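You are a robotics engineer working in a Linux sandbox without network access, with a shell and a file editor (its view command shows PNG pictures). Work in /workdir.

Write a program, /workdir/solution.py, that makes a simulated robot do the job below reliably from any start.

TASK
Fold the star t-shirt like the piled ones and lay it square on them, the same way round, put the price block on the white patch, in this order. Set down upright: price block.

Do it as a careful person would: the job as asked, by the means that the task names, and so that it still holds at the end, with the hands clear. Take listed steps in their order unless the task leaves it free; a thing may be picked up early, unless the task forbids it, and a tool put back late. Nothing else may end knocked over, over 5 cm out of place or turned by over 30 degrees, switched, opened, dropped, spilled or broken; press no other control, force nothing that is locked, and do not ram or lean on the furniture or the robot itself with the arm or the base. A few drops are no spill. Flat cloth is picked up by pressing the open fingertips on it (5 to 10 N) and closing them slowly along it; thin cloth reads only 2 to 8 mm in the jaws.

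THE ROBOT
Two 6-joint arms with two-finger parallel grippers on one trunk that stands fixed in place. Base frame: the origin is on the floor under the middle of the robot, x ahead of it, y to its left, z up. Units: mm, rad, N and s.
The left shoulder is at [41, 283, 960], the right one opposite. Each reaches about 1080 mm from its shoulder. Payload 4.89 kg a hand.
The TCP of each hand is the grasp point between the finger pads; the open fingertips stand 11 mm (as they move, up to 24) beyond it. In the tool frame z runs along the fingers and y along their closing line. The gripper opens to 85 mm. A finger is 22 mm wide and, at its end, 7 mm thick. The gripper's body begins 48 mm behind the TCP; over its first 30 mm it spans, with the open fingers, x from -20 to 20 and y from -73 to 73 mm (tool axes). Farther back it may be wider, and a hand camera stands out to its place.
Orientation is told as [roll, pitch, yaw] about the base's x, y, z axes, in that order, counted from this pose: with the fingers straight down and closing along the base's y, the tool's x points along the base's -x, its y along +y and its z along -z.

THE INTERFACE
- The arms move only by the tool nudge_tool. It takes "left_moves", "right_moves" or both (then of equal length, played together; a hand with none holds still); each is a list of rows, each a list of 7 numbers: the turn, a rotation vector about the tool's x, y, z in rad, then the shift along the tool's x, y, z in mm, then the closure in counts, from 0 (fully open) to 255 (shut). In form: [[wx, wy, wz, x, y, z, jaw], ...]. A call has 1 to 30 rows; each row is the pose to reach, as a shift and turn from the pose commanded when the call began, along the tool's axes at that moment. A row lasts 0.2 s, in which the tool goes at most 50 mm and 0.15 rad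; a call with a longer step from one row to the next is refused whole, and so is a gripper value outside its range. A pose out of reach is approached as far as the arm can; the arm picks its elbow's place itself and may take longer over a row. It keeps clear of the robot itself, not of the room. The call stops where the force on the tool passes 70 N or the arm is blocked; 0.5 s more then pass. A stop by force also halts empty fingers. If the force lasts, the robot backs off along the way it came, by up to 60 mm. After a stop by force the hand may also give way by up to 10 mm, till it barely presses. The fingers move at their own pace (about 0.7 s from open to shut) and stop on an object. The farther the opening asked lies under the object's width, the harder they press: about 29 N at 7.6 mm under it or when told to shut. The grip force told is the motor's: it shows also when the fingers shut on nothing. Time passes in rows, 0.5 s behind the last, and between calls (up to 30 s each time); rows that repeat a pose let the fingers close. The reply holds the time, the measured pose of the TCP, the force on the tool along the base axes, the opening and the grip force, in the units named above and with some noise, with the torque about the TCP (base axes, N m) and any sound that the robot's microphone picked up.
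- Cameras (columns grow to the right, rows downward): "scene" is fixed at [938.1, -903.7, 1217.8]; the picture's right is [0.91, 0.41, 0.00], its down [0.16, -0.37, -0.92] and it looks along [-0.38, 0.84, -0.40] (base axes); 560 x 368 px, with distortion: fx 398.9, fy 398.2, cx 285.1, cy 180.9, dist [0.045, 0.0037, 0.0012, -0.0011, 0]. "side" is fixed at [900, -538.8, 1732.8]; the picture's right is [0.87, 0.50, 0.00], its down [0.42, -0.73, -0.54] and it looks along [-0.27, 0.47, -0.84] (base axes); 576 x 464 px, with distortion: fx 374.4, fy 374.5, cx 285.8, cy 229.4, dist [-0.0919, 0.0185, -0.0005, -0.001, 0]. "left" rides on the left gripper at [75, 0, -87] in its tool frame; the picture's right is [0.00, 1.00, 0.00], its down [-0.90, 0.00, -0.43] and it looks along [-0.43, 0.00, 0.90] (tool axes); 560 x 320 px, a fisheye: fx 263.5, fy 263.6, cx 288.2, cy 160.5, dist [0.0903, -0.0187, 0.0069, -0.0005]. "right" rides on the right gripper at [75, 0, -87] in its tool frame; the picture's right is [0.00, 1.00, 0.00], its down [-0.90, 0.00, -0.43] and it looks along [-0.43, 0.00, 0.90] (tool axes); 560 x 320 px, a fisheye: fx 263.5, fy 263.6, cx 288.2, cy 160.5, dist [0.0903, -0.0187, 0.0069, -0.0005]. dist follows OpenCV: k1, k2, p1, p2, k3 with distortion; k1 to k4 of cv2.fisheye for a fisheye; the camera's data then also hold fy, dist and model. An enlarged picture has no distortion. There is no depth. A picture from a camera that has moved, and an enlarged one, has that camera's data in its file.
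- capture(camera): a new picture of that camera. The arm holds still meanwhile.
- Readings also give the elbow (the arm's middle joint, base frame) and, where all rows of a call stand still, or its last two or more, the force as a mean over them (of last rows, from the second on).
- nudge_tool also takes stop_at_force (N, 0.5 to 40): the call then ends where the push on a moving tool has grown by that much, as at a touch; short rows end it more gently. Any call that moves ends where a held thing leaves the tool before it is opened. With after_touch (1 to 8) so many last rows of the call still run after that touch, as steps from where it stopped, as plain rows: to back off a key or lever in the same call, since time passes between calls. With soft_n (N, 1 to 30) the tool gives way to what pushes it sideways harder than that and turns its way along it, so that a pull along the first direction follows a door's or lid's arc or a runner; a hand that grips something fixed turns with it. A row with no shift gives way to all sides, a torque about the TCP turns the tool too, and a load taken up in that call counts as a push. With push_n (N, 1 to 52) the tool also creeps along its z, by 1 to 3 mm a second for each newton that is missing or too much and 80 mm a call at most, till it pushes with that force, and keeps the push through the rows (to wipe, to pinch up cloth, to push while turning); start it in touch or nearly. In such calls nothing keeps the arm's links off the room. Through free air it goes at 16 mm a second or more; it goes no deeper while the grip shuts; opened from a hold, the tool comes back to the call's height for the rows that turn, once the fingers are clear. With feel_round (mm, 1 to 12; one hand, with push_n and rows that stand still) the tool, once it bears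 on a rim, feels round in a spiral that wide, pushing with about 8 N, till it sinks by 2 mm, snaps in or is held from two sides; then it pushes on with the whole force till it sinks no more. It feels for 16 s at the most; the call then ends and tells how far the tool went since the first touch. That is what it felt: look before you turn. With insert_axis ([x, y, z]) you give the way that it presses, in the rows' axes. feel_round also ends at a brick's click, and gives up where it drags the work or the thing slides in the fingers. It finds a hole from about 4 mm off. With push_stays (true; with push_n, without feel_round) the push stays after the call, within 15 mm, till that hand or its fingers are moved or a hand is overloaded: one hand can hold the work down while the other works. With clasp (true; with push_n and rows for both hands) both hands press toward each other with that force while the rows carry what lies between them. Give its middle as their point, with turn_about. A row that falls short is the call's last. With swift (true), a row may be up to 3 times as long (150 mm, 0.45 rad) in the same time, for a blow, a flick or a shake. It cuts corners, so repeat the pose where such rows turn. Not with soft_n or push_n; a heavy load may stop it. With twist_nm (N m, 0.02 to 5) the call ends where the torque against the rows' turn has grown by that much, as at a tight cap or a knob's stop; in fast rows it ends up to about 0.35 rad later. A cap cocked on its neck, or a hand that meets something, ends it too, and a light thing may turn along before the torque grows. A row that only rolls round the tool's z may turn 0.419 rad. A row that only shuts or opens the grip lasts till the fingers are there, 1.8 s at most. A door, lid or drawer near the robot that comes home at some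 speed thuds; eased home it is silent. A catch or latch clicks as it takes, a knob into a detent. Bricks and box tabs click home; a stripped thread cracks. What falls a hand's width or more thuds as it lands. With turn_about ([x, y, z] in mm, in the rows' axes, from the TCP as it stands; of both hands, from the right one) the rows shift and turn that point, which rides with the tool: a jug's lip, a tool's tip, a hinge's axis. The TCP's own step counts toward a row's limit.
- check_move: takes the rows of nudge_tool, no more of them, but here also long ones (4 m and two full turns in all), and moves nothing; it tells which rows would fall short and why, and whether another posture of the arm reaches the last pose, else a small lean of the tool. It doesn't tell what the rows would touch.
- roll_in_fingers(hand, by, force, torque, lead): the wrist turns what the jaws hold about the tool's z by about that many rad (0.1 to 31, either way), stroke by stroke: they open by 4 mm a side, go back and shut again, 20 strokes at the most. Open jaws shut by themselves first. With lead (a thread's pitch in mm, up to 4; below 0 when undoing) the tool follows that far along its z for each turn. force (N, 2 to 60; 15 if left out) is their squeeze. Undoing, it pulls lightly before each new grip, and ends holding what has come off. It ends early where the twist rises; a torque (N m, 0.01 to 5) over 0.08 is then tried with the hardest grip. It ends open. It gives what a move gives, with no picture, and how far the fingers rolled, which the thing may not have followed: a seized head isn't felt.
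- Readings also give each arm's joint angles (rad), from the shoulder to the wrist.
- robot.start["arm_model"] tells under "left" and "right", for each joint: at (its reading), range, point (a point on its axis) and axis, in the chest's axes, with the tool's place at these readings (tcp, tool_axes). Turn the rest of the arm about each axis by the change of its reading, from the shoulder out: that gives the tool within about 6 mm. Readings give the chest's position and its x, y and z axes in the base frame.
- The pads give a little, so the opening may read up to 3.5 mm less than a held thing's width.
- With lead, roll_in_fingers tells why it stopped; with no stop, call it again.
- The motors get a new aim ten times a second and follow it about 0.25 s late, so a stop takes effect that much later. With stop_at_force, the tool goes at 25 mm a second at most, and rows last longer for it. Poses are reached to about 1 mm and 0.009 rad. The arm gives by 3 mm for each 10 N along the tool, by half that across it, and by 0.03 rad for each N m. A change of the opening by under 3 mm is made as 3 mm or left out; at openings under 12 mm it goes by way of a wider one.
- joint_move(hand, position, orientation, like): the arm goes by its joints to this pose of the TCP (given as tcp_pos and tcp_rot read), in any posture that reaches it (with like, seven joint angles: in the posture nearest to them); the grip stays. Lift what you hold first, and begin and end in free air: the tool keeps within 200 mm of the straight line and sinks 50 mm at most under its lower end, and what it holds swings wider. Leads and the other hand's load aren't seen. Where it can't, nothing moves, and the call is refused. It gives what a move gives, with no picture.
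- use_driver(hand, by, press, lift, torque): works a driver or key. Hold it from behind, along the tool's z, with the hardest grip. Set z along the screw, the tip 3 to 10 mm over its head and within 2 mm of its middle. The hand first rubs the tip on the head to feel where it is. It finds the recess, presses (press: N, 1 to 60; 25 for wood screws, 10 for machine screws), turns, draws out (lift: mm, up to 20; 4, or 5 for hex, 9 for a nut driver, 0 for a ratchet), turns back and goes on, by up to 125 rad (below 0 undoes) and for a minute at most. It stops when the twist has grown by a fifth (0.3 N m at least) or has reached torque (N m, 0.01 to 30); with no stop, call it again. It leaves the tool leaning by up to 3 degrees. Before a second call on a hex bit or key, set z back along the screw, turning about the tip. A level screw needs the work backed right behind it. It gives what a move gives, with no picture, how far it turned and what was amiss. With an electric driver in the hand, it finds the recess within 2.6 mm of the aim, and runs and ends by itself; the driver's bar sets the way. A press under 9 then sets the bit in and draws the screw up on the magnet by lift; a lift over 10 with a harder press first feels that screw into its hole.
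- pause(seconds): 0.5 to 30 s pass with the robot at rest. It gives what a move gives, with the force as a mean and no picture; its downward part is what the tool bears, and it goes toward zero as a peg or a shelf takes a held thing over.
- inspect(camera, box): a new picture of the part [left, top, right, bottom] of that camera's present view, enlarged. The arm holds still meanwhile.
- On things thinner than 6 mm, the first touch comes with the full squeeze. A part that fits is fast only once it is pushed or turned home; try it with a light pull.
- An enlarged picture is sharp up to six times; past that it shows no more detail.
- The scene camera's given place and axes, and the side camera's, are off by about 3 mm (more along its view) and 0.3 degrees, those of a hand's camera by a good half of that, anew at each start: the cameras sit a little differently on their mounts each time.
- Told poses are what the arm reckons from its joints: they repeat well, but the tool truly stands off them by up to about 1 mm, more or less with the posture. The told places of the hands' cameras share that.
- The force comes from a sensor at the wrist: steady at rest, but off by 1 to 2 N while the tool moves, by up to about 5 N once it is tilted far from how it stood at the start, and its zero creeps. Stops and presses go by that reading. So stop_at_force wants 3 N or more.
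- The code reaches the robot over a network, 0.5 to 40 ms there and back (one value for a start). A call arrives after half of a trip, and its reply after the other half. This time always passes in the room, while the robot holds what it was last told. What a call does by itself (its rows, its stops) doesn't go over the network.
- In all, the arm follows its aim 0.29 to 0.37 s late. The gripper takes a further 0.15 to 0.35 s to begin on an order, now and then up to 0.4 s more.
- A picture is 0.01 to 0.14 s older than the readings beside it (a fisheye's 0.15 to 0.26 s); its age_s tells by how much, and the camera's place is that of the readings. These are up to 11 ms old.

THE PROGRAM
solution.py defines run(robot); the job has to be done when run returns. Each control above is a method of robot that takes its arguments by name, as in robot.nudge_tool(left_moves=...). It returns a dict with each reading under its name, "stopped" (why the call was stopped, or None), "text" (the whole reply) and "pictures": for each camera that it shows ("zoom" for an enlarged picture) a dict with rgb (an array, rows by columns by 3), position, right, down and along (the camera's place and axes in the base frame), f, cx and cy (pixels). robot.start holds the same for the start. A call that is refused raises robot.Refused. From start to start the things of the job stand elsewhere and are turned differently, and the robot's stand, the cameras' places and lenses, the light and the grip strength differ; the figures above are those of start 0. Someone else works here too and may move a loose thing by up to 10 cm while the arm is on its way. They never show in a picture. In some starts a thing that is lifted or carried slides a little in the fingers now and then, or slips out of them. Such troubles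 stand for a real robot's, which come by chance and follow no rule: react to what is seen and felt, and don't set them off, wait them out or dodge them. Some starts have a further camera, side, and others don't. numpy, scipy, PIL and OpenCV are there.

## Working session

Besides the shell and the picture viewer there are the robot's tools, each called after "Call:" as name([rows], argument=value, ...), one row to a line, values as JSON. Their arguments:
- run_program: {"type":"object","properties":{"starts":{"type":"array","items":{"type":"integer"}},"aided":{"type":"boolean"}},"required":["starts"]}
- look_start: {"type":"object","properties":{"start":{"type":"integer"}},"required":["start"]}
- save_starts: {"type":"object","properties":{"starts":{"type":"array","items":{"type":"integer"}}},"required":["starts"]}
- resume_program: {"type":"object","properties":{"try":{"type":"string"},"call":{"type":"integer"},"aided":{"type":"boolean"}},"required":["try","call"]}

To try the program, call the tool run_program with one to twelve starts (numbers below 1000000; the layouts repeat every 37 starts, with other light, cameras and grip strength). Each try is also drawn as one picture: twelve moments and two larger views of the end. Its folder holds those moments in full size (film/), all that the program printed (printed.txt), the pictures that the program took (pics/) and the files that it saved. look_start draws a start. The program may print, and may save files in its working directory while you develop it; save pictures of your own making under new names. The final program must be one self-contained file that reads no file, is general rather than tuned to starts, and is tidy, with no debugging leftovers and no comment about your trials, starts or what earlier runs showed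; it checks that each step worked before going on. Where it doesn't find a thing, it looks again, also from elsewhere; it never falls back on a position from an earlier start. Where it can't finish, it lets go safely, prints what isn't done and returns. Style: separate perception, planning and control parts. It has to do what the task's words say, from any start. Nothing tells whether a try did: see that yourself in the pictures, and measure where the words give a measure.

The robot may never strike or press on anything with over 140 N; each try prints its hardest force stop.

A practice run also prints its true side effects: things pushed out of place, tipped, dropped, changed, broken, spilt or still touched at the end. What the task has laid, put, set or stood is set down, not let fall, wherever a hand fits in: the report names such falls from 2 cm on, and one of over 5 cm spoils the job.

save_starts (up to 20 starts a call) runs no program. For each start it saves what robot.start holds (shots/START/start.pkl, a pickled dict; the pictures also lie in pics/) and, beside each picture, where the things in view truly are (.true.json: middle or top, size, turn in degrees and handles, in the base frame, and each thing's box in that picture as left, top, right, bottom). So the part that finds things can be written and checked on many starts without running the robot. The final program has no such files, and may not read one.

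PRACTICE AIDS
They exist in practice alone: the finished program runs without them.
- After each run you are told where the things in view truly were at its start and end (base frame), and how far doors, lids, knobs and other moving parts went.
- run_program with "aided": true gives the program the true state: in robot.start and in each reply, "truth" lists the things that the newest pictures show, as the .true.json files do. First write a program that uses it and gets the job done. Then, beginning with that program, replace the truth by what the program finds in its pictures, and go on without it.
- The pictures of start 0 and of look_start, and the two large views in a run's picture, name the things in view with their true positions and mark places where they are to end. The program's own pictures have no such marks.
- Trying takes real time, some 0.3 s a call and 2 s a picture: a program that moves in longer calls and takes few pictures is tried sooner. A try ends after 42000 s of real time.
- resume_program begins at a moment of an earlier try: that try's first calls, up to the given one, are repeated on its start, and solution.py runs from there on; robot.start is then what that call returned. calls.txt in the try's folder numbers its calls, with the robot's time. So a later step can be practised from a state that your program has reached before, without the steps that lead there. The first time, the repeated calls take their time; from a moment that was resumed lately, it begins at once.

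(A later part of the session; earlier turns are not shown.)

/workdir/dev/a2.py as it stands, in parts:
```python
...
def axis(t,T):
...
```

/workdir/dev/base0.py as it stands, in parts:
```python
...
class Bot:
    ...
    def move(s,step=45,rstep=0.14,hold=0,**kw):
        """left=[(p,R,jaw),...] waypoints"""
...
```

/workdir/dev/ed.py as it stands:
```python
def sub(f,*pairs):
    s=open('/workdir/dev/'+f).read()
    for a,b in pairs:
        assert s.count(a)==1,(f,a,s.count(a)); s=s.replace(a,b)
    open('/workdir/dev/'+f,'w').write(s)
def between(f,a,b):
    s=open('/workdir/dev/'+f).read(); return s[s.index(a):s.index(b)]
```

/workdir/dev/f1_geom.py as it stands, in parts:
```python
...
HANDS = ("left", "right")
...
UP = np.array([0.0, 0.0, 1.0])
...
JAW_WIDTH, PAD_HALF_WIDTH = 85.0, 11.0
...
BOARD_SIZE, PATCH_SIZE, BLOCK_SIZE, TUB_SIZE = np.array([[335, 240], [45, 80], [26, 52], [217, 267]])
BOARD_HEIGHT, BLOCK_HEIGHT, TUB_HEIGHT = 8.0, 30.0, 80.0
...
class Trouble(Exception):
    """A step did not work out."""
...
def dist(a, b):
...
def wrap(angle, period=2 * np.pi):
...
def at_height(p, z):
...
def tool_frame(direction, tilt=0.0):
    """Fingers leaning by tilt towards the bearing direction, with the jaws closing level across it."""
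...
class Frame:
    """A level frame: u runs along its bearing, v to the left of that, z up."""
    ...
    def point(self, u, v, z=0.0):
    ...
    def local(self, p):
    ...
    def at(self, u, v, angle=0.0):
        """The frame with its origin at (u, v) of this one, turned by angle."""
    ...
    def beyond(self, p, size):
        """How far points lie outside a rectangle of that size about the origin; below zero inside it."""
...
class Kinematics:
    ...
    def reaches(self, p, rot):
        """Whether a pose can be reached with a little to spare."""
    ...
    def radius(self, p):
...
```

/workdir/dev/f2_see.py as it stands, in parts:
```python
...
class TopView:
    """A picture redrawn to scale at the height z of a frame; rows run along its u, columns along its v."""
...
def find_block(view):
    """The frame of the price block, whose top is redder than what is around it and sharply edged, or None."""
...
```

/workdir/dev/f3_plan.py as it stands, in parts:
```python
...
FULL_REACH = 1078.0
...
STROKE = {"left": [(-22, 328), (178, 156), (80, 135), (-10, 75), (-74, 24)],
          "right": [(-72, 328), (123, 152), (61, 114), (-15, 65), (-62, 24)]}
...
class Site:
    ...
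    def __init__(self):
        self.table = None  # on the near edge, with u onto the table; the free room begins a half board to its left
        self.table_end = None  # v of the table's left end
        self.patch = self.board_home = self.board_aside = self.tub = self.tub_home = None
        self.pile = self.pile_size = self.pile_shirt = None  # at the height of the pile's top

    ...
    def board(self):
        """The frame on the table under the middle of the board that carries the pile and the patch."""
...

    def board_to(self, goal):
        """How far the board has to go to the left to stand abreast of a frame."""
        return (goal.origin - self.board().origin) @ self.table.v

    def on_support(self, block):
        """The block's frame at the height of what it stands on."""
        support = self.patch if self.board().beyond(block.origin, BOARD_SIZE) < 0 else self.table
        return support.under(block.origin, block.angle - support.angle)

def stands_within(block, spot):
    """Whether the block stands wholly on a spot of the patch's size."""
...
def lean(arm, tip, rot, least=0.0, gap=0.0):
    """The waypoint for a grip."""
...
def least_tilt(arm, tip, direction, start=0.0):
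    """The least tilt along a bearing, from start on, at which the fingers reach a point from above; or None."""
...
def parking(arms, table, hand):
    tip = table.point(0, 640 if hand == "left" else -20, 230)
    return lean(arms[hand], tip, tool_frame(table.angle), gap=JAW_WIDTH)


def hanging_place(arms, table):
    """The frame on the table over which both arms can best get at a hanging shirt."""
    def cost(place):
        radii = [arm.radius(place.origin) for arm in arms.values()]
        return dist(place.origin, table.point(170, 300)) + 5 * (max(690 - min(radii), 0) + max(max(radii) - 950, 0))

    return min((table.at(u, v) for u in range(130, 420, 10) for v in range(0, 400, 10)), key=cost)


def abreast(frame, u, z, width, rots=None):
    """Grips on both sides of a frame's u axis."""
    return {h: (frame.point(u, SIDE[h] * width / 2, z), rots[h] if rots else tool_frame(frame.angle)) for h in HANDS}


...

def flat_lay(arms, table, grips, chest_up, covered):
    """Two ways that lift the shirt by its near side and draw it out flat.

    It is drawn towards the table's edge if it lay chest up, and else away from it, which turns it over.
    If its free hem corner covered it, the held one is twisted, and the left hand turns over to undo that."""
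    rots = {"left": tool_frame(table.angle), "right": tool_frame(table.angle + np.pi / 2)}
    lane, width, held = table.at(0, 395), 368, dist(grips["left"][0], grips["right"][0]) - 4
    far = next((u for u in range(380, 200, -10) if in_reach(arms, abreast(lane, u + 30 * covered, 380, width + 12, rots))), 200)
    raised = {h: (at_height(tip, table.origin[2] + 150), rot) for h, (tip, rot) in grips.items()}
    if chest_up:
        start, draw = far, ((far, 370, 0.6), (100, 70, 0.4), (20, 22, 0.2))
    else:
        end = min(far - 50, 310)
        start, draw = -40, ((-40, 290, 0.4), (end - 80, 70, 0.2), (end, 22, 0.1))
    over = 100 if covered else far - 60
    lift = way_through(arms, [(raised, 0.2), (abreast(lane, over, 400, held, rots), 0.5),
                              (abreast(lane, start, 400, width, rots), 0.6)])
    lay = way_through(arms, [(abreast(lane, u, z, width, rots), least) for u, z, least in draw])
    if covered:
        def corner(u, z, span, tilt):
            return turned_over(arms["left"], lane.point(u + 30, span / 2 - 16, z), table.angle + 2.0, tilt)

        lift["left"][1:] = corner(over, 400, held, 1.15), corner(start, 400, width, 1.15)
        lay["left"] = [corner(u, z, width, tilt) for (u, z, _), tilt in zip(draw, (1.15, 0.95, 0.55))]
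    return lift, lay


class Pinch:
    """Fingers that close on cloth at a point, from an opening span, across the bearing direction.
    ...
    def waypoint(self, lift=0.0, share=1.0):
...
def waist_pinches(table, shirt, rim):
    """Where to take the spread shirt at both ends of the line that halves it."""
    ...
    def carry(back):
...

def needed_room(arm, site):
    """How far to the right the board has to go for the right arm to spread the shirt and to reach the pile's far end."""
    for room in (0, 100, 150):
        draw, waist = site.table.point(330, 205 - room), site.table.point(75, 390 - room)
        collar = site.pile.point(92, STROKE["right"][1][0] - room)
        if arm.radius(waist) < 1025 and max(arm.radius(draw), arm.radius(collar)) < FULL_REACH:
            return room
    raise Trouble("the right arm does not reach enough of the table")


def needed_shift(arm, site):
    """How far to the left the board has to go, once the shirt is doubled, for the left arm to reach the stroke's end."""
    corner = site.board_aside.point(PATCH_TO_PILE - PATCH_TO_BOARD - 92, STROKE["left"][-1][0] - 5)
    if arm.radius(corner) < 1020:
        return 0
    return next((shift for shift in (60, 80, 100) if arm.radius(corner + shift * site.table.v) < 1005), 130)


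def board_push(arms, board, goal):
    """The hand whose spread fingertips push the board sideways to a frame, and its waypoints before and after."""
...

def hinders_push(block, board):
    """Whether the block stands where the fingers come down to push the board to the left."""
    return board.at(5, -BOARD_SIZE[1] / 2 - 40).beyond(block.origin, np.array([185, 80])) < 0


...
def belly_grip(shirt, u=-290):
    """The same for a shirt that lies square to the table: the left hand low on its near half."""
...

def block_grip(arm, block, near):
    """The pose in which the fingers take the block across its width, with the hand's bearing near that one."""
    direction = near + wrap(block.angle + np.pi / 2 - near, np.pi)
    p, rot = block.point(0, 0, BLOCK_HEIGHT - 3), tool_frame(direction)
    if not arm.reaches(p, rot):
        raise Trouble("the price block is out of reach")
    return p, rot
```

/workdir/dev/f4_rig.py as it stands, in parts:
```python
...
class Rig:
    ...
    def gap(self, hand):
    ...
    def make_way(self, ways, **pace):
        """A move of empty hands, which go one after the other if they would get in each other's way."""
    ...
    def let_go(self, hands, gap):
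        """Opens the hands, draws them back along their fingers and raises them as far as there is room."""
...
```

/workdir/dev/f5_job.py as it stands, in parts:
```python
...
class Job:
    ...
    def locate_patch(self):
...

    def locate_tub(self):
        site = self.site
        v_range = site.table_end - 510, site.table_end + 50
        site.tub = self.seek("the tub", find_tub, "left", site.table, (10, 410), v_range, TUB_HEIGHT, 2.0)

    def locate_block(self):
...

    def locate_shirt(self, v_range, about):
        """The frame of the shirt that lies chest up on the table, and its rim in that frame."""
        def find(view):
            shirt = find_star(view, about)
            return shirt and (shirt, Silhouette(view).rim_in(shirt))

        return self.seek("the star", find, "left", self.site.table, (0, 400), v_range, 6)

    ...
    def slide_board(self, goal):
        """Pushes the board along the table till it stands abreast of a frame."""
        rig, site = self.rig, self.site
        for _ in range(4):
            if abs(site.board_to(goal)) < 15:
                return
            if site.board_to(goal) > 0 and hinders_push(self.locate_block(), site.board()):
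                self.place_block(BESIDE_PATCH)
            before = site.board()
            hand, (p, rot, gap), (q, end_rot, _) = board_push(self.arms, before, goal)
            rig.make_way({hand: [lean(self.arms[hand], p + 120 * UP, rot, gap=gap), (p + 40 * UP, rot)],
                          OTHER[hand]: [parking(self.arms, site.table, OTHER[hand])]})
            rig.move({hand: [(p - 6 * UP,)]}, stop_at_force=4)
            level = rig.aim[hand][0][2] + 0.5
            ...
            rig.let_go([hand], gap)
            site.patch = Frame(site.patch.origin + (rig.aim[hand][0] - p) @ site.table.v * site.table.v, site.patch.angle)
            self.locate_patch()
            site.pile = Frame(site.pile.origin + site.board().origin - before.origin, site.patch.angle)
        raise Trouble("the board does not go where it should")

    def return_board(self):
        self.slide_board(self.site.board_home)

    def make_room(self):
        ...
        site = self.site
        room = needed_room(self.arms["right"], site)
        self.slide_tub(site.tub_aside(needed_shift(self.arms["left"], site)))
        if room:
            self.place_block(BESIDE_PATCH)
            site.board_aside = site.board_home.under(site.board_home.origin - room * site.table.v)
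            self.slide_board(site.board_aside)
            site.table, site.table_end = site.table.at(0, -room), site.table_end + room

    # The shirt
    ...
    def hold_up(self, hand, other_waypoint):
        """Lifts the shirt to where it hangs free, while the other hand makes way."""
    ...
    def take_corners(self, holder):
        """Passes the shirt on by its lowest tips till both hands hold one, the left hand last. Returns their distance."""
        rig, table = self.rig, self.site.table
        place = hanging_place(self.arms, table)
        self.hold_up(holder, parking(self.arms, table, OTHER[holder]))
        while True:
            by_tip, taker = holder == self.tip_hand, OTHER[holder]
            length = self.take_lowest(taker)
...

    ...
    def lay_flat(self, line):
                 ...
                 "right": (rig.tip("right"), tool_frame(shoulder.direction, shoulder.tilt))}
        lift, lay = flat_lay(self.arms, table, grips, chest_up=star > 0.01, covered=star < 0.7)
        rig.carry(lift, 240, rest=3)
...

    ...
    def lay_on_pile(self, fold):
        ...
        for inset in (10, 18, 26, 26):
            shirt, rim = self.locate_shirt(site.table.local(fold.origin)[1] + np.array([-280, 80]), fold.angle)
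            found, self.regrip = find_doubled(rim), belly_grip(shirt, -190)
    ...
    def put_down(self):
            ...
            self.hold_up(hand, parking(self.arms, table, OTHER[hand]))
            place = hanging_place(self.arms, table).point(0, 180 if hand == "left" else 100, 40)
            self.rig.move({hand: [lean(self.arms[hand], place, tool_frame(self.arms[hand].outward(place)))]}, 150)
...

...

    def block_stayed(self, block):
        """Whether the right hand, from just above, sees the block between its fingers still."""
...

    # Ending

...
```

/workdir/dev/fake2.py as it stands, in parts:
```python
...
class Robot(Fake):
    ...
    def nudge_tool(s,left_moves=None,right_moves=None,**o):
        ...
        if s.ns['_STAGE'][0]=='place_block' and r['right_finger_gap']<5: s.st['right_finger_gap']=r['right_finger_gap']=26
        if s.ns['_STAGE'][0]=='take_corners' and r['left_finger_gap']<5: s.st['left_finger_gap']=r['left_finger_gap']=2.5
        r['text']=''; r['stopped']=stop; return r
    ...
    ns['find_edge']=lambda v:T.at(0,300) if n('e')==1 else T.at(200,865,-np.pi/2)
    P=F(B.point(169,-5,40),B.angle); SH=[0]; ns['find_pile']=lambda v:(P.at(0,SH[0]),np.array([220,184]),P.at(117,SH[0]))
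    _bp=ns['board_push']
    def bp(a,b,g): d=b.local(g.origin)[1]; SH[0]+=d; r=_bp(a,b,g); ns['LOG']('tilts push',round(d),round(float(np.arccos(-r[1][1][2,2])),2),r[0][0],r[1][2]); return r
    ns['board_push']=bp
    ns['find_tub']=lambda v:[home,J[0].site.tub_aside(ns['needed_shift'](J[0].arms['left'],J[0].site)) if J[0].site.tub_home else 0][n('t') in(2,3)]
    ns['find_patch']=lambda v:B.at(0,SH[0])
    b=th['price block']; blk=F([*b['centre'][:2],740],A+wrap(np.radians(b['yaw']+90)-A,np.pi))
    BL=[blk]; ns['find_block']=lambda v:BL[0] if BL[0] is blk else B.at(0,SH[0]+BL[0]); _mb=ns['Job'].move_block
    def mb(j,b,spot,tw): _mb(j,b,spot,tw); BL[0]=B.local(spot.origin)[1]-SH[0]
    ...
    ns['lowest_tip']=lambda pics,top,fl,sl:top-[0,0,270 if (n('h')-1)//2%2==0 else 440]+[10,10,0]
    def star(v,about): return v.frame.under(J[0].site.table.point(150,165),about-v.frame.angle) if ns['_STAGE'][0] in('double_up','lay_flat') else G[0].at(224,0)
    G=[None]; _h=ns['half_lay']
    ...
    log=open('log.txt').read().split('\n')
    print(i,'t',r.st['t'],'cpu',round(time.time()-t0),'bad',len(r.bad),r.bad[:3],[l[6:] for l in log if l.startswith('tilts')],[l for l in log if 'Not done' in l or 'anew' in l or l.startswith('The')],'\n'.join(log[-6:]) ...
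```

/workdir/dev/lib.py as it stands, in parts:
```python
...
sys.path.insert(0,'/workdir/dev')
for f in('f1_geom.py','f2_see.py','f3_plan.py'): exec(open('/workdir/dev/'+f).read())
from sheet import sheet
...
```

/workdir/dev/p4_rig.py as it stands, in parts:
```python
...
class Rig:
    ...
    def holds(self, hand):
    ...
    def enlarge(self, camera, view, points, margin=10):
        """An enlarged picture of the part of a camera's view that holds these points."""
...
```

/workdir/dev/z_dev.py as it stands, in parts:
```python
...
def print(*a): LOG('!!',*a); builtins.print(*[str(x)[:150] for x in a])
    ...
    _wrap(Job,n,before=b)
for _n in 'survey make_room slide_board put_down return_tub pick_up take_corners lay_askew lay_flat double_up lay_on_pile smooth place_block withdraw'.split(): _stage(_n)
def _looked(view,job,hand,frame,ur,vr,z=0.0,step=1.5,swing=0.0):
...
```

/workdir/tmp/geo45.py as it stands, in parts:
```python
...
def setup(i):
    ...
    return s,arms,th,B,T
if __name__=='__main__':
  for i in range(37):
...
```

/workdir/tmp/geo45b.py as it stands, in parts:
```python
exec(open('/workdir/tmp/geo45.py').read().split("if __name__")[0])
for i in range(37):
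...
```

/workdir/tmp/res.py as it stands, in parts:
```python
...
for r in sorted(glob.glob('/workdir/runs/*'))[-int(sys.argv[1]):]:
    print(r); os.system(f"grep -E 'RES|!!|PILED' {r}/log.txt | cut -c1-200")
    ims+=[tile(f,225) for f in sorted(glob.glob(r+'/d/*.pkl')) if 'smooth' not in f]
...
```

View /workdir/shots/32/pics/000_side.png

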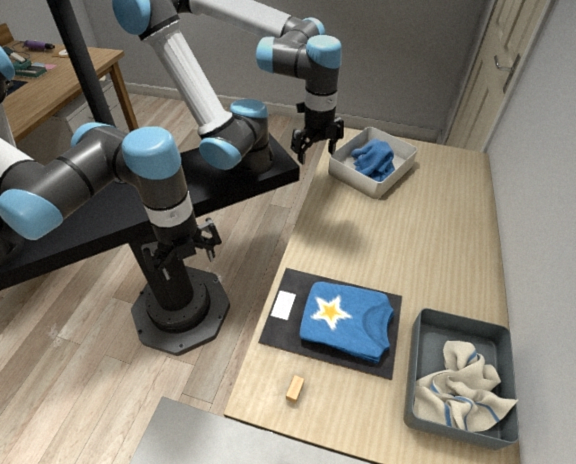

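View /workdir/shots/32/pics/000_scene.png

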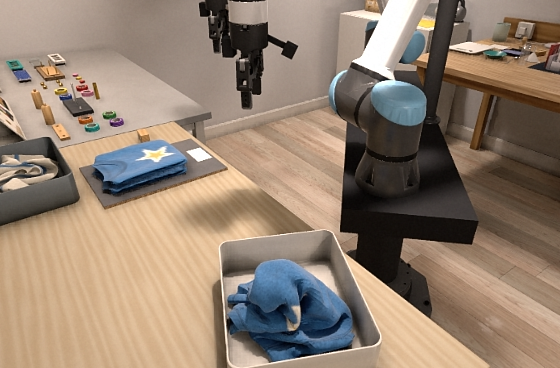

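```bash
cd /workdir/dev; ls old11; for f in f1_geom f2_see f3_plan f4_rig f5_job; do cmp $f.py old11/$f.py; done; cat > e6.py <<'E'
from ed import *
sub('f3_plan.py',
('''        self.table_end = None  # v of the table's left end
''','''        self.table_end = None  # v of the table's left end
        self.lane = None  # the shirt is spread along its u axis
'''),
('''    def board_to(self, goal):
        """How far the board has to go to the left to stand abreast of a frame."""
        return (goal.origin - self.board().origin) @ self.table.v
''','''    def board_to(self, goal):
        """How far the board has to go to the left to stand abreast of a frame."""
        return (goal.origin - self.board().origin) @ self.table.v

    def board_in_to(self, goal):
        """How far the board has to go onto the table to stand as deep as a frame."""
        return (goal.origin - self.board().origin) @ self.table.u
'''),
('''    tip = table.point(0, 640 if hand == "left" else -20, 230)
    return lean(''','''    tips = (table.point(u, 640 if hand == "left" else -20, 230) for u in range(0, 900, 20))
    tip = next(tip for tip in tips if arms[hand].radius(tip) > 420)
    return lean('''),
('''def abreast(frame,''','''def passing_place(arms, table):
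    """The nearest frame to that over which the shirt may swing or sink without touching the board."""
    u, v = table.local(hanging_place(arms, table).origin)
    return table.at(u, max(v, 210))


def spreading_lane(table, slant):
    """The frame along whose u axis the shirt is spread. A slant brings its collar nearer to the table's edge."""
    return table.at(190, 395, -slant).at(-190, 0)


def abreast(frame,'''),
('def flat_lay(arms, table, grips,','def flat_lay(arms, lane, grips,'),
('''    rots = {"left": tool_frame(table.angle), "right": tool_frame(table.angle + np.pi / 2)}
    lane, width, held = table.at(0, 395), 368, dist''','''    rots = {"left": tool_frame(lane.angle), "right": tool_frame(lane.angle + np.pi / 2)}
    width, held = 368, dist'''),
('at_height(tip, table.origin[2] + 150)','at_height(tip, lane.origin[2] + 150)'),
('table.angle + 2.0, tilt)','lane.angle + 2.0, tilt)'),
(between('f3_plan.py','def needed_room','def needed_shift'),'''def needed_room(arm, site):
    """What it takes for the right arm to spread the shirt and to reach the pile's far end.

    That is how far the board has to go to the right and towards the robot, and the slant of the spreading lane."""
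    def collar(room, out):
        return arm.radius(site.pile.point(92 - out, STROKE["right"][1][0] - room))

    for room, slant in (0, 0), (100, 0), (150, 0), (150, 0.45), (150, 0.6), (150, 0.75):
        lane = spreading_lane(site.table.at(0, -room), slant)
        draw, waist = lane.point(330, -190), lane.point(75 - 50 * slant, -5)
        out = np.clip(collar(room, 0) - 1035, 0, 130) if slant else 0
        if arm.radius(waist) < 1025 and max(arm.radius(draw), collar(room, out)) < FULL_REACH:
            return room, out, slant
    raise Trouble("the right arm does not reach enough of the table")


'''),
('''def hinders_push(''','''def board_draw(arm, board, way):
    """The waypoints between which spread fingertips move the board that far along its u axis.

    They press on it in front of the pile to draw it out, and bear on its near edge to push it in."""
    u, run_up, z = (-104, 0, BOARD_HEIGHT) if way < 0 else (-BOARD_SIZE[0] / 2 - PAD_HALF_WIDTH, 16, 3)
    tilt = least_tilt(arm, board.point(u + max(way, 0), 0), board.angle, 0.15)
    if tilt is None:
        raise Trouble("the board is out of reach")
    return [Pinch(board.point(at, 0, z), board.angle, 66, tilt=tilt).waypoint() for at in (u - run_up, u + way)]


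def hinders_push('''),
(between('f3_plan.py','def block_grip','    return p, rot\n')+'    return p, rot\n','''def block_grips(arms, block, spot):
    """The hand that moves the block to a spot, and its poses at both ends, with the fingers across the block's width."""
    poses = [(frame.point(0, 0, BLOCK_HEIGHT - 3), tool_frame(spot.angle + np.pi / 2 + wrap(frame.angle - spot.angle, np.pi)))
             for frame in (block, spot)]
    for hand in HANDS[::-1]:
        if all(arms[hand].reaches(p + 90 * UP, rot) for p, rot in poses):
            return hand, *poses
    raise Trouble("the price block is out of reach")
'''))
sub('f5_job.py',
('''    def locate_shirt(self, v_range, about):''','''    def locate_shirt(self, where, v_range, about):'''),
('find, "left", self.site.table, (0, 400), v_range, 6)','find, "left", where, (0, 400), v_range, 6)'),
('''            site.patch = Frame(site.patch.origin + (rig.aim[hand][0] - p) @ site.table.v * site.table.v, site.patch.angle)
            self.locate_patch()
            site.pile = Frame(site.pile.origin + site.board().origin - before.origin, site.patch.angle)
        raise Trouble("the board does not go where it should")

    def return_board(self):
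        self.slide_board(self.site.board_home)
''','''            self.follow_board((rig.aim[hand][0] - p) @ site.table.v * site.table.v)
        raise Trouble("the board does not go where it should")

    def draw_board(self, goal):
        """Draws the board part way out over the table's edge, or pushes it in again, till it stands as deep as a frame."""
        rig, site = self.rig, self.site
        for _ in range(4):
            way = site.board_in_to(goal)
            if abs(way) < 15:
                return
            (p, rot, gap), (q, _, _) = board_draw(self.arms["right"], site.board(), way)
            rig.make_way({"right": [(p + 90 * UP, rot, gap), (p + 15 * UP,)], "left": [parking(self.arms, site.table, "left")]})
            rig.move({"right": [(p,)]}, stop_at_force=4)
            if way < 0:
                rig.move({"right": [(p,), (p,), (q,)]}, 50, push_n=12)
            else:
                rig.move({"right": [(q,)]}, stop_at_force=20)
            moved = (rig.aim["right"][0] - p) @ site.table.u
            rig.let_go(["right"], gap)
            self.follow_board(moved / 2 * site.table.u)
        raise Trouble("the board does not go where it should")

    def return_board(self):
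        site = self.site
        if site.board_in_to(site.board_home) > 30:
            self.draw_board(site.board_home.at(-8, 0))
        self.slide_board(site.board_home)
'''),
('''            before = site.board()
            hand, (p, rot, gap), (q, end_rot, _) = board_push(self.arms, before, goal)''','''            hand, (p, rot, gap), (q, end_rot, _) = board_push(self.arms, site.board(), goal)'''),
('''    def locate_tub(self):''','''    def follow_board(self, shift):
        """Finds the board again after it has moved by about that much."""
        site = self.site
        before, site.patch = site.board(), Frame(site.patch.origin + shift, site.patch.angle)
        self.locate_patch()
        site.pile = Frame(site.pile.origin + site.board().origin - before.origin, site.patch.angle)

    def locate_tub(self):'''),
('room = needed_room(','room, out, slant = needed_room('),
('''site.board_home.origin - room * site.table.v)
            self.slide_board(site.board_aside)
            site.table, site.table_end = site.table.at(0, -room), site.table_end + room
''','''site.board_home.origin - room * site.table.v - out * site.table.u)
            self.slide_board(site.board_aside)
            site.table, site.table_end = site.table.at(0, -room), site.table_end + room
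        if out:
            self.draw_board(site.board_aside)
        site.lane = spreading_lane(site.table, slant)
'''),
('''        place = hanging_place(self.arms, table)
        self.hold_up(holder''','''        place = passing_place(self.arms, table)
        self.hold_up(holder'''),
('flat_lay(self.arms, table, grips','flat_lay(self.arms, self.site.lane, grips'),
('''        rig, table = self.rig, self.site.table
        for _ in range(3):
            self.regrip, self.tip_hand = belly_grip(table.at(165, 165, -np.pi / 2)), None
            shirt, rim = self.locate_shirt((130, 610), table.angle - np.pi / 2)
''','''        rig, lane = self.rig, self.site.lane
        for _ in range(3):
            self.regrip, self.tip_hand = belly_grip(lane.at(165, -230, -np.pi / 2)), None
            shirt, rim = self.locate_shirt(lane, (-265, 215), lane.angle - np.pi / 2)
'''),
('self.locate_shirt(site.table.local(','self.locate_shirt(site.table, site.table.local('),
('place = hanging_place(self.arms, table).point(0, 180','place = passing_place(self.arms, table).point(0, 180'),
(between('f5_job.py','    def block_stayed','    # Ending'),'''    def block_stayed(self, hand, block):
        """Whether the hand, from just above, sees the block between its fingers still."""
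        around = [block.point(u, v, BLOCK_HEIGHT) for u in (-60, 60) for v in (-60, 60)]
        again = find_block(TopView(self.rig.enlarge(hand, around), block, (-60, 60), (-60, 60), BLOCK_HEIGHT))
        return again is not None and block.beyond(again.origin, 0.7 * BLOCK_SIZE) < 0

    def move_block(self, block, spot, seen_twice):
        """Carries the block to a spot, low and lengthwise, so that it would not tip if it slipped."""
        rig = self.rig
        hand, (p, rot), (q, end_rot) = block_grips(self.arms, block, spot)
        if hand == "left":
            rig.move({"right": [retreat(self.arms["right"], self.site.table)]})
        try:
            rig.move({hand: [(p + 90 * UP, rot, 56)]}, rest=2)
            if not (seen_twice or self.block_stayed(hand, block)):
                raise Trouble("it is no longer where it was seen")
            rig.move({hand: [(p + 32 * UP,)]})
            if rig.move({hand: [(p,)]}, stop_at_force=5):
                raise Trouble("the fingers met something")
            rig.carry({hand: [(p, rot, 0)]}, rest=4)
            if abs(rig.gap(hand) - BLOCK_SIZE[0]) > 6:
                raise Trouble("the fingers do not hold it across its width")
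            over = q + 24 * UP
            rig.carry({hand: [(at_height(p, over[2]),), (over + spot.local(p)[1] * spot.v, end_rot), (over,)]}, 120, rest=1)
            rig.move({hand: [(q - 3 * UP,)]}, 25, stop_at_force=4)
        finally:
            self.set_down_block(hand)

    def set_down_block(self, hand):
        """Opens the hand, first lowering what it may hold till that stands."""
        rig = self.rig
        p = rig.aim[hand][0]
        if rig.holds(hand) and abs(rig.state[hand + "_wrist_force"][2]) < 3 and p[2] > self.site.patch.origin[2] + 40:
            rig.move({hand: [(at_height(p, self.site.table.origin[2] + BLOCK_HEIGHT - 5),)]}, 25, stop_at_force=4)
        rig.let_go([hand], 56)

    def place_block(self, beside=0):
        """Stands the block on the patch, or on the board that far to the left of it."""
        self.locate_patch()
        spot, block = self.site.patch.at(0, beside), None
        for _ in range(6):
            before, block = block, self.locate_block()
            if stands_within(block, spot):
                return
            try:
                self.move_block(block, spot, before is not None and dist(before.origin, block.origin) < 6)
            except Trouble as trouble:
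                print(f"The price block: {trouble}.")
        raise Trouble("the price block does not come to stand in its place")

'''))
sub('f3_plan.py',('''def hanging_place(''','''def retreat(arm, table):
    """The waypoint at which the right hand leaves the table's right end to the left one."""
    return lean(arm, table.point(-260, -260, 280), tool_frame(table.angle), gap=JAW_WIDTH)


def hanging_place('''))
E
python3 e6.py
sed -i "s/survey make_room slide_board put_down/survey make_room slide_board draw_board put_down/" z_dev.py
grep -n "moved / 2" f5_job.py; sed -n 1,60p fake.py
```

```text
f1_geom.py
f2_see.py
f3_plan.py
f4_rig.py
f5_job.py
174:            self.follow_board(moved / 2 * site.table.u)
"""kinematic stub: runs solution.py without cloth, to catch code errors and unreachable rows"""
import sys,os,pickle,numpy as np,json,glob
from scipy.spatial.transform import Rotation
FD=np.diag([-1.,1,-1])
class Refused(Exception): pass
exec(open('/workdir/dev/p1_geom.py').read()); exec(open('/workdir/dev/clear.py').read())
RAD=np.array([16,21,19,3,57,49,25,44,88.])
def clearance(kin,pose):
    S=[]
    for h in kin:
        q=kin[h].solve(*pose[h])
        if q is None: return 999
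        S.append(arm_spheres(*kin[h].forward(q)))
    r=RAD[S[0][1]]; return (np.linalg.norm(S[0][0][:,None]-S[1][0][None],axis=2)-r[:,None]-r[None]).min()
class Fake:
    Refused=Refused
    def __init__(s,i,ns):
        s.start=pickle.load(open(f'/workdir/shots/{i%37}/start.pkl','rb')); s.st={k:v for k,v in s.start.items() if k not in('pictures','arm_model')}
        s.ns=ns; s.st['stopped']=None
        s.kin={h:ns['Kinematics'](s.start['arm_model'][h],np.array(s.start['chest position'])) for h in('left','right')}
        s.pose={h:(np.array(s.st[h+'_tcp_pos'],float),Rotation.from_euler('xyz',s.st[h+'_tcp_rot']).as_matrix()@FD) for h in s.kin}
        s.bad=[]; s.hook=None
    def low(s,moves):
        n=max(len(m) for m in moves.values() if m); out=[]
        for k in range(n):
            out.append(clearance(s.kin,{h:(p+R@np.array(moves[h][k][3:6]),R@Rotation.from_rotvec(moves[h][k][:3]).as_matrix()) if moves[h] else (p,R) for h,(p,R) in s.pose.items()}))
        return min(out)
    def check_move(s,left_moves=None,right_moves=None):
        c=s.low({'left':left_moves,'right':right_moves}); return {'text':'every row is in reach' if c>10 else f'short {c:.0f}'}
    def nudge_tool(s,left_moves=None,right_moves=None,swift=False,**o):
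        c=s.low({'left':left_moves,'right':right_moves})
        if c<15: s.bad.append((round(s.st['t'],1),'near',round(c)))
        for h,m in(('left',left_moves),('right',right_moves)):
            if m is None: continue
            assert 1<=len(m)<=30
            p0,R0=s.pose[h]; pp,Rp=p0,R0
            if 'stop_at_force' in o: m=m[:max(1,len(m)//2)]
            for r in m:
                p=p0+R0@np.array(r[3:6]); R=R0@Rotation.from_rotvec(r[:3]).as_matrix()
                rv=Rotation.from_matrix(Rp.T@R).as_rotvec(); a=np.linalg.norm(rv); k=3 if swift else 1
                roll=np.linalg.norm(rv[:2])<1e-3 and np.linalg.norm(p-pp)<1e-3
                assert np.linalg.norm(p-pp)<=50*k+1e-6 and a<=(0.419 if roll else 0.15*k)+1e-6,(h,np.linalg.norm(p-pp),a)
                if s.kin[h].solve(p,R) is None: s.bad.append((round(s.st['t'],1),h,p.round().tolist()))
                pp,Rp=p,R
            s.pose[h]=(p,R); s.st[h+'_tcp_pos']=p.tolist(); s.st[h+'_tcp_rot']=Rotation.from_matrix(R@FD).as_euler('xyz').tolist()
            s.st[h+'_finger_gap']=max(4.0,85*(1-r[6]/255)); n=len(m)
        s.st['t']=round(s.st['t']+0.2*n+0.5,1); return dict(s.st)
    def pic(s,camera):
        p=dict(s.start['pictures'].get(camera) or s.start['pictures']['scene'])
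        if camera in s.pose:
            q,R=s.pose[camera]; p.update(position=q+R@[75,0,-87],right=R@[0,1,0],down=R@[-.9,0,-.43],along=R@[-.43,0,.9])
        return p
    def capture(s,camera):
        if s.hook: s.st['truth']=s.hook(s)
        return dict(s.st,pictures={camera:s.pic(camera)})
    def inspect(s,camera,box): return dict(s.st,pictures={'zoom':s.pic(camera)})
    def pause(s,seconds): s.st['t']+=seconds; return dict(s.st)
def hook(s):
    th,T=s.ns['setup'](None); E=s.ns['EDGE']; s.n=getattr(s,'n',0)
    held=[h for h in s.pose if s.st[h+'_finger_gap']<5]
```

```bash
cd /workdir/dev; python3 - <<'E'
from ed import *
sub('f5_job.py',('''        for _ in range(4):
            way = site.board_in_to(goal)
''','''        for _ in range(5):
            way = np.clip(site.board_in_to(goal), -70, 70)
'''))
sub('fake2.py',
("SH=[0];","SH=[0]; UU=[0];"),
("(P.at(0,SH[0]),np.array([220,184]),P.at(117,SH[0]))","(P.at(UU[0],SH[0]),np.array([220,184]),P.at(117+UU[0],SH[0]))"),
("    ns['board_push']=bp\n","    ns['board_push']=bp; _bd=ns['board_draw']\n    def bd(a,b,w): UU[0]+=w; r=_bd(a,b,w); ns['LOG']('tilts draw',round(w),round(float(np.arccos(-r[0][1][2,2])),2)); return r\n    ns['board_draw']=bd\n"),
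("lambda v:B.at(0,SH[0])","lambda v:B.at(UU[0],SH[0])"),
("B.at(0,SH[0]+BL[0])","B.at(UU[0],SH[0]+BL[0])"),
("J[0].site.table.point(150,165)","J[0].site.lane.point(150,-230)"))
E
./build.sh f1_geom.py f2_see.py f3_plan.py f4_rig.py f5_job.py z_dev.py; cd ..; python3 dev/fake2.py 8 32 0 12;  STAR=0 python3 dev/fake2.py 8 32; STAR=0.5 python3 dev/fake2.py 8 32
```

```text
built
8 t 153.1 cpu 3 bad 0 [] [] ['The price block: the fingers do not hold it across its width.', 'The price block: the fingers do not hold it across its width.', 'The price block: the fingers do not hold it across its width.', 'The price block: the fingers do not hold it across its width.', 'The price block: the fingers do not hold it across its width.', 'The price block: the fingers do not hold it across its width.', 'Not done: folding the shirt, as the price block does not come to stand in its place.', 'Not done: placing the price block, which comes after the shirt.'] 
32 t 150.5 cpu 3 bad 0 [] [] ['The price block: the fingers do not hold it across its width.', 'The price block: the fingers do not hold it across its width.', 'The price block: the fingers do not hold it across its width.', 'The price block: the fingers do not hold it across its width.', 'The price block: the fingers do not hold it across its width.', 'The price block: the fingers do not hold it across its width.', 'Not done: folding the shirt, as the price block does not come to stand in its place.', 'Not done: placing the price block, which comes after the shirt.'] 
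0 t 97.6 cpu 2 bad 0 [] ["{'right': 0.2}"] []   File "solution.py", line 1433, in double_up
    pinches = waist_pinches(table, shirt, rim)
                            ^^^^^
NameError: name 'table' is not defined. Did you mean: 'tuple'?


12 t 131.0 cpu 3 bad 0 [] ['push -150 0.2 l 76.0', "{'right': 0.33}"] []   File "solution.py", line 1433, in double_up
    pinches = waist_pinches(table, shirt, rim)
                            ^^^^^
NameError: name 'table' is not defined. Did you mean: 'tuple'?


8 t 153.1 cpu 3 bad 0 [] [] ['The price block: the fingers do not hold it across its width.', 'The price block: the fingers do not hold it across its width.', 'The price block: the fingers do not hold it across its width.', 'The price block: the fingers do not hold it across its width.', 'The price block: the fingers do not hold it across its width.', 'The price block: the fingers do not hold it across its width.', 'Not done: folding the shirt, as the price block does not come to stand in its place.', 'Not done: placing the price block, which comes after the shirt.'] 
32 t 150.5 cpu 3 bad 0 [] [] ['The price block: the fingers do not hold it across its width.', 'The price block: the fingers do not hold it across its width.', 'The price block: the fingers do not hold it across its width.', 'The price block: the fingers do not hold it across its width.', 'The price block: the fingers do not hold it across its width.', 'The price block: the fingers do not hold it across its width.', 'Not done: folding the shirt, as the price block does not come to stand in its place.', 'Not done: placing the price block, which comes after the shirt.'] 
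8 t 153.1 cpu 3 bad 0 [] [] ['The price block: the fingers do not hold it across its width.', 'The price block: the fingers do not hold it across its width.', 'The price block: the fingers do not hold it across its width.', 'The price block: the fingers do not hold it across its width.', 'The price block: the fingers do not hold it across its width.', 'The price block: the fingers do not hold it across its width.', 'Not done: folding the shirt, as the price block does not come to stand in its place.', 'Not done: placing the price block, which comes after the shirt.'] 
32 t 150.5 cpu 3 bad 0 [] [] ['The price block: the fingers do not hold it across its width.', 'The price block: the fingers do not hold it across its width.', 'The price block: the fingers do not hold it across its width.', 'The price block: the fingers do not hold it across its width.', 'The price block: the fingers do not hold it across its width.', 'The price block: the fingers do not hold it across its width.', 'Not done: folding the shirt, as the price block does not come to stand in its place.', 'Not done: placing the price block, which comes after the shirt.'] 
```

```bash
cd /workdir/dev; python3 - <<'E'
from ed import *
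sub('f5_job.py',('waist_pinches(table, shirt','waist_pinches(self.site.table, shirt'))
sub('fake2.py',("        if s.ns['_STAGE'][0]=='take_corners'","        if s.ns['_STAGE'][0]=='place_block' and r['left_finger_gap']<5: s.st['left_finger_gap']=r['left_finger_gap']=26\n        if s.ns['_STAGE'][0]=='take_corners'"),("l.startswith('The')]","l.startswith('The')][:2]"))
E
./build.sh f1_geom.py f2_see.py f3_plan.py f4_rig.py f5_job.py z_dev.py; cd ..; python3 dev/fake2.py 8 32 0 12;  STAR=0 python3 dev/fake2.py 8 32; STAR=0.5 python3 dev/fake2.py 8 32
```

```text
built
8 t 202.3 cpu 5 bad 17 [(61.6, 'near', -2), (63.3, 'near', 9), (64.0, 'near', 7)] ['push -148 0.2 l 76.0', 'draw -70 0.15', 'draw -63 0.15', "{'right': 0.34}", 'draw 70 0.15', 'draw 52 0.15', 'push 148 0.15 l 76.0'] ['The shirt is taken up anew: the cloth is out of reach.', 'Not done: folding the shirt, as it did not come out right.'] 
32 t 187.4 cpu 4 bad 7 [(103.2, 'left', [353.0, 473.0, 1175.0]), (103.2, 'left', [312.0, 481.0, 1175.0]), (103.2, 'left', [271.0, 490.0, 1175.0])] ['push -150 0.2 l 76.0', 'draw -70 0.15', "{'right': 0.28}", 'draw 62 0.15', 'push 150 0.1 l 76.0'] ['The shirt is taken up anew: a place is out of reach.', 'Not done: folding the shirt, as it did not come out right.'] 
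0 t 223.0 cpu 4 bad 0 [] ["{'right': 0.2}", "{'left': 0.0, 'right': 0.0}", 'fold [186.0, 440.0] 0.0', "{'left': 0.45, 'right': 0.25}", "{'left': 0.45, 'right': 0.3}"] [] 
12 t 266.4 cpu 6 bad 1 [(138.2, 'near', 15)] ['push -150 0.2 l 76.0', "{'right': 0.33}", "{'left': 0.3, 'right': 0.48}", 'fold [186.0, 290.0] 0.0', "{'left': 0.3, 'right': 0.6}", "{'left': 0.3, 'right': 0.3}", 'push 150 0.2 r 76.0'] [] 
8 t 203.7 cpu 5 bad 17 [(61.6, 'near', -2), (63.3, 'near', 9), (64.0, 'near', 7)] ['push -148 0.2 l 76.0', 'draw -70 0.15', 'draw -63 0.15', "{'right': 0.34}", 'draw 70 0.15', 'draw 52 0.15', 'push 148 0.15 l 76.0'] ['The shirt is taken up anew: the cloth is out of reach.', 'Not done: folding the shirt, as it did not come out right.'] 
32 t 187.4 cpu 4 bad 7 [(103.2, 'left', [353.0, 473.0, 1175.0]), (103.2, 'left', [312.0, 481.0, 1175.0]), (103.2, 'left', [271.0, 490.0, 1175.0])] ['push -150 0.2 l 76.0', 'draw -70 0.15', "{'right': 0.28}", 'draw 62 0.15', 'push 150 0.1 l 76.0'] ['The shirt is taken up anew: a place is out of reach.', 'Not done: folding the shirt, as it did not come out right.'] 
8 t 203.9 cpu 5 bad 17 [(61.6, 'near', -2), (63.3, 'near', 9), (64.0, 'near', 7)] ['push -148 0.2 l 76.0', 'draw -70 0.15', 'draw -63 0.15', "{'right': 0.34}", 'draw 70 0.15', 'draw 52 0.15', 'push 148 0.15 l 76.0'] ['The shirt is taken up anew: the cloth is out of reach.', 'Not done: folding the shirt, as it did not come out right.'] 
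32 t 187.4 cpu 4 bad 7 [(103.2, 'left', [353.0, 473.0, 1175.0]), (103.2, 'left', [312.0, 481.0, 1175.0]), (103.2, 'left', [271.0, 490.0, 1175.0])] ['push -150 0.2 l 76.0', 'draw -70 0.15', "{'right': 0.28}", 'draw 62 0.15', 'push 150 0.1 l 76.0'] ['The shirt is taken up anew: a place is out of reach.', 'Not done: folding the shirt, as it did not come out right.'] 
```

```bash
cd /workdir; sed -i "s/len(r.bad),r.bad\[:3\]/len(r.bad),r.bad[:int(os.environ.get('NB',3))]/" dev/fake2.py; cat > tmp/tl.py <<'E'
"""log in the home table frame"""
import sys,re
_a=sys.argv
exec(open('/workdir/tmp/geo45.py').read().split("if __name__")[0])
d=_a[1]; i=int(d.split('start')[-1].split('_')[0].strip('/'))%37
T=setup(i)[4]
def f(m):
    p=np.array(eval(m.group(2)),float); l=T.local(p); return f"{m.group(1)}:({l[0]:.0f},{l[1]:.0f},{p[2]-740:.0f})"
L=open(d+'/log.txt').read().split('\n'); lo,hi=(map(float,_a[2:4]) if len(_a)>2 else (0,1e9)); t=0
for l in L:
    m=re.search(r' t=([\d.]+)',l)
    if m: t=float(m.group(1))
    if not lo<=t<=hi: continue
    l=re.sub(r'([lr]):(\[[^\]]*\])',f,l); l=re.sub(r' r=\d+','',l)
    l=re.sub(r'F(\[[^\]]*\])',lambda m:'' if np.linalg.norm(eval(m.group(1)))<3 else 'F'+str(np.round(eval(m.group(1))).astype(int).tolist()),l)
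    print(l[:200].replace(' gap ','g').replace('  ',' '))
E
NB=30 python3 dev/fake2.py 8 32; python3 tmp/tl.py tmp/fake/x_start8 55 130
```

```text
8 t 202.3 cpu 5 bad 17 [(61.6, 'near', -2), (63.3, 'near', 9), (64.0, 'near', 7), (65.5, 'near', 15), (112.8, 'left', [342.0, 505.0, 1175.0]), (112.8, 'left', [301.0, 510.0, 1175.0]), (112.8, 'left', [260.0, 516.0, 1175.0]), (114.5, 'left', [294.0, 504.0, 1160.0]), (114.5, 'left', [328.0, 493.0, 1146.0]), (114.5, 'left', [362.0, 482.0, 1132.0]), (125.6, 'near', -77), (130.1, 'near', -98), (138.0, 'near', -42), (139.7, 'near', -23), (140.8, 'near', -4), (143.1, 'near', -17), (144.6, 'near', -35)] ['push -148 0.2 l 76.0', 'draw -70 0.15', 'draw -63 0.15', "{'right': 0.34}", 'draw 70 0.15', 'draw 52 0.15', 'push 148 0.15 l 76.0'] ['The shirt is taken up anew: the cloth is out of reach.', 'Not done: folding the shirt, as it did not come out right.'] 
32 t 187.4 cpu 4 bad 7 [(103.2, 'left', [353.0, 473.0, 1175.0]), (103.2, 'left', [312.0, 481.0, 1175.0]), (103.2, 'left', [271.0, 490.0, 1175.0]), (104.9, 'left', [304.0, 479.0, 1160.0]), (104.9, 'left', [337.0, 468.0, 1146.0]), (116.0, 'near', -77), (120.1, 'near', -54)] ['push -150 0.2 l 76.0', 'draw -70 0.15', "{'right': 0.28}", 'draw 62 0.15', 'push 150 0.1 l 76.0'] ['The shirt is taken up anew: a place is out of reach.', 'Not done: folding the shirt, as it did not come out right.'] 
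  t=57.8 n=18 l:(140,640,241) g85.0 r:(47,-105,295) g85.0 
seek the price block ([652, 263, 748], 46.0)
== slide_board
tilts push -148 0.2 l 76.0
  t=60.9 n=13 l:(199,152,56) g76.0 r:(-0,-21,241) g85.0 
  t=61.6 n=1 l:(199,152,15) g76.0 touch 
  t=63.3 n=6 l:(70,-14,16) g76.0 
  t=64.0 n=1 l:(79,-2,19) g76.0 
  check short 7
  t=65.5 n=5 l:(79,5,53) g76.0 
  t=66.6 n=3 l:(78,3,142) g76.0 
  t=70.3 n=16 l:(140,640,241) g85.0 r:(27,-149,204) g85.0 
seek the white patch ([702, 214, 748], 46.0)
== draw_board
tilts draw -70 0.15
  t=72.0 n=6 l:(180,490,241) g85.0 r:(93,-148,40) g66.0 
  t=72.7 n=1 r:(93,-148,25) g66.0 
  t=75.0 n=9 r:(23,-148,25) F[0, 0, 5]g66.0 
  t=77.3 n=9 r:(19,-148,151) g66.0 
  t=78.6 n=4 l:(180,490,241) g85.0 r:(11,-148,207) g85.0 
seek the white patch ([654, 164, 748], 46.0)
tilts draw -63 0.15
  t=79.9 n=4 l:(180,490,241) g85.0 r:(23,-148,40) g66.0 
  t=80.6 n=1 r:(23,-148,25) g66.0 
  t=82.9 n=9 r:(-40,-149,25) F[0, 0, 5]g66.0 
  t=85.2 n=9 r:(-43,-150,151) g66.0 
  t=86.7 n=5 l:(180,490,241) g85.0 r:(-21,-149,208) g85.0 
seek the white patch ([610, 119, 748], 46.0)
== pick_up
  t=89.0 n=9 l:(226,793,322) g85.0 r:(-0,-170,241) g85.0 
  t=91.9 n=12 l:(192,793,57) g4.0 
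== take_corners
  t=97.8 n=27 l:(118,-112,629) g2.5 r:(-0,-170,241) g85.0 
  t=101.9 n=18 r:(-30,-231,290) g85.0 
  t=104.2 n=9 r:(-41,-50,290) g85.0 
  t=105.9 n=6 r:(-60,-132,380) g85.0 
  t=108.0 n=8 r:(141,-129,366) g80.0 
  t=108.9 n=2 r:(141,-129,366) g4.0 
  t=109.6 n=1 r:(141,-129,366) g4.0 
  t=111.7 n=8 l:(115,180,435) g2.5 r:(112,-50,435) g4.0 
  t=112.8 n=3 l:(115,180,436) g85.0 
  t=114.5 n=6 l:(-37,378,435) g85.0 r:(108,-130,629) g4.0 
  t=118.8 n=19 l:(125,59,290) g85.0 
  t=121.1 n=9 l:(-31,-32,290) g85.0 
  t=122.8 n=6 l:(27,29,210) g85.0 
  t=124.7 n=7 l:(143,-128,194) g54.0 
  t=125.6 n=2 l:(143,-128,194) g2.5 
== lay_askew
```

```bash
cd /workdir; python3 tmp/tl.py tmp/fake/x_start8 125 150; cat dev/clear.py; grep -h -A14 '== lay_askew' runs/036_start*/log.txt runs/038_start*/log.txt | grep -E 'truth' | head -20; for d in runs/038_start3829; do python3 tmp/tl.py $d 100 190; done
```

```text
  t=125.6 n=2 l:(143,-128,194) g2.5 
== lay_askew
  t=130.1 n=20 l:(39,535,377) g4.0 r:(-105,139,377) g4.0 
  t=133.4 n=14 l:(362,436,49) g4.0 r:(197,11,43) g4.0 
  t=135.7 n=9 r:(176,8,165) g45.0 
== lay_flat
tilts {'right': 0.34}
  t=138.0 n=9 r:(1,210,336) g85.0 
seek the shirt 
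  check short -45
  check short -45
  check short -45
  check short -44
  check short -42
  t=139.7 n=6 r:(68,313,92) g29.999999999999996 
  t=140.8 n=3 r:(68,313,22) g29.999999999999996 
  t=143.1 n=9 r:(67,313,24) F[0, 0, 5]g4.0 
  t=144.6 n=5 r:(67,313,48) g4.0 
pinch True {'right': 0.9}
  t=148.3 n=16 l:(413,309,420) g4.0 r:(197,0,411) g4.0 
def arm_spheres(t,R,pts,ax):
    z=R[:,2]; w=t-242*z; off=pts[1]-pts[0]
    def seg(a,b,n): return [a+(b-a)*s for s in np.linspace(0,1,n)]
    groups=[[t-10*z,t+R@[0,30,-40],t+R@[0,-30,-40]],seg(t-60*z,t-142*z,3),seg(t-170*z,w-10*z,3),[t+R@[75,0,-87]],seg(w,pts[4],3)[1:],[pts[4]+unit(pts[4]-w)*40],
            seg(pts[4],pts[3],3)[1:],seg(pts[3],pts[2],8)[1:],seg(pts[1],pts[2]+off,8)]
    return np.array([p for g in groups for p in g]),np.array([i for i,g in enumerate(groups) for p in g])
   truth [[206, 417], [289, 593], [46, 510], [352, 138], [132, 262]] 0.68 top 81.0
   truth [[128, 409], [299, 601], [27, 515], [325, 143], [105, 263]] 0.65 top 65.0
  t=101.2 n=6 r:(-1,93,373) g82.9 
TIP 3 [-4.1, -30.4, -7.6] 268 [182.4, 84.4, 191.4, 246.4]
  t=103.3 n=7 r:(71,213,382) g79.9 
  t=105.3 n=2 r:(71,213,382) g1.6 
  t=107.8 n=5 l:(137,309,435) F[2, -1, 2]g5.9 r:(141,80,435) g1.6 
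  t=109.6 n=3 l:(137,309,436) F[2, -1, 3]g84.8 
  t=112.1 n=5 l:(-67,431,434) F[2, -1, 3]g84.8 r:(141,184,628) g1.6 
  t=115.9 n=16 l:(44,348,289) F[3, -1, 3]g84.8 
  t=118.4 n=9 l:(-32,184,290) F[3, -2, 3]g84.8 
  t=120.3 n=6 l:(-19,267,135) F[3, -1, 3]g84.8 
TIP 1 [-9.0, -2.1, 4.4] 464 [307.4, 466.4, 457.4, 3.4]
  t=122.8 n=8 l:(174,231,172) F[4, -2, 4]g54.3 
  t=124.8 n=2 l:(174,232,172) F[4, -2, 4]g1.9 
== lay_askew
  t=128.7 n=12 l:(-40,481,376) g1.9 r:(-35,55,378) g1.6 
  t=132.1 n=14 l:(301,496,49) g1.9 r:(297,43,46) g1.6 
  t=135.1 n=9 r:(286,39,174) g45.1 
== lay_flat
tilts {'right': 0.28}
  t=137.9 n=11 r:(16,256,368) g85.3 
  truth [[128, 409], [299, 601], [27, 515], [325, 143], [105, 263]] 0.65 top 65.0
seek the shirt 
fit 0.93 ([794, 45, 740], -141.3)
fit 0.7 ([736, 354, 740], 162.4)
flat star 1.02
  t=139.9 n=6 r:(52,299,95) g30.0 
  t=141.1 n=3 r:(51,299,26) F[0, 0, 3]g30.0 
  t=144.9 n=9 r:(52,299,27) F[1, -1, 8]g1.9 
  t=146.5 n=5 r:(52,300,47) g1.9 
pinch True {'right': 0.1}
  t=150.5 n=16 l:(320,477,419) g1.9 r:(318,100,407) g1.9 
  t=153.9 n=14 l:(11,474,45) g1.9 r:(12,105,43) g1.9 
  t=156.9 n=9 l:(4,475,174) g44.8 r:(8,102,173) g44.8 
== double_up
  t=160.1 n=13 l:(76,266,429) g85.3 r:(-3,-123,239) g84.8 
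  truth [[259, 586], [-1, 593], [80, 268], [373, 289], [146, 177]] 0.84 top 29.0
seek the star [([836, -54, 740], -90.1), '']
flat hem -431.75 [array([-221.    , 133.26689265]), array([-221.    , -122.3615887])]
  t=163.5 n=9 l:(266,267,96) g32.1 r:(13,268,93) g32.4 
  t=164.7 n=3 l:(266,267,28) g32.4 r:(13,268,26) F[0, 1, 7]g32.4 
  t=172.3 n=9 l:(266,267,28) F[0, 0, 7]g4.3 r:(13,268,27) F[-1, -1, 7]g2.4 
  t=174.8 n=5 l:(266,267,47) g4.1 r:(12,269,46) g2.4 
pinch True {'left': 0.15, 'right': 0.0}
  check left hand would fall short: row 4, 5 (row 4: the arm would meet the other arm; short by 31.0 mm and 0.035 rad; another posture of the arm reac
tilts {'left': 0.38, 'right': 0.32}
  t=178.9 n=15 l:(301,110,268) F[2, -1, 2]g4.1 r:(50,92,274) g2.4 
  t=183.0 n=13 l:(306,385,38) g4.1 r:(47,370,39) g2.4 
  t=186.7 n=9 l:(300,397,169) g21.9 r:(44,360,171) g22.4 
== slide_board
```

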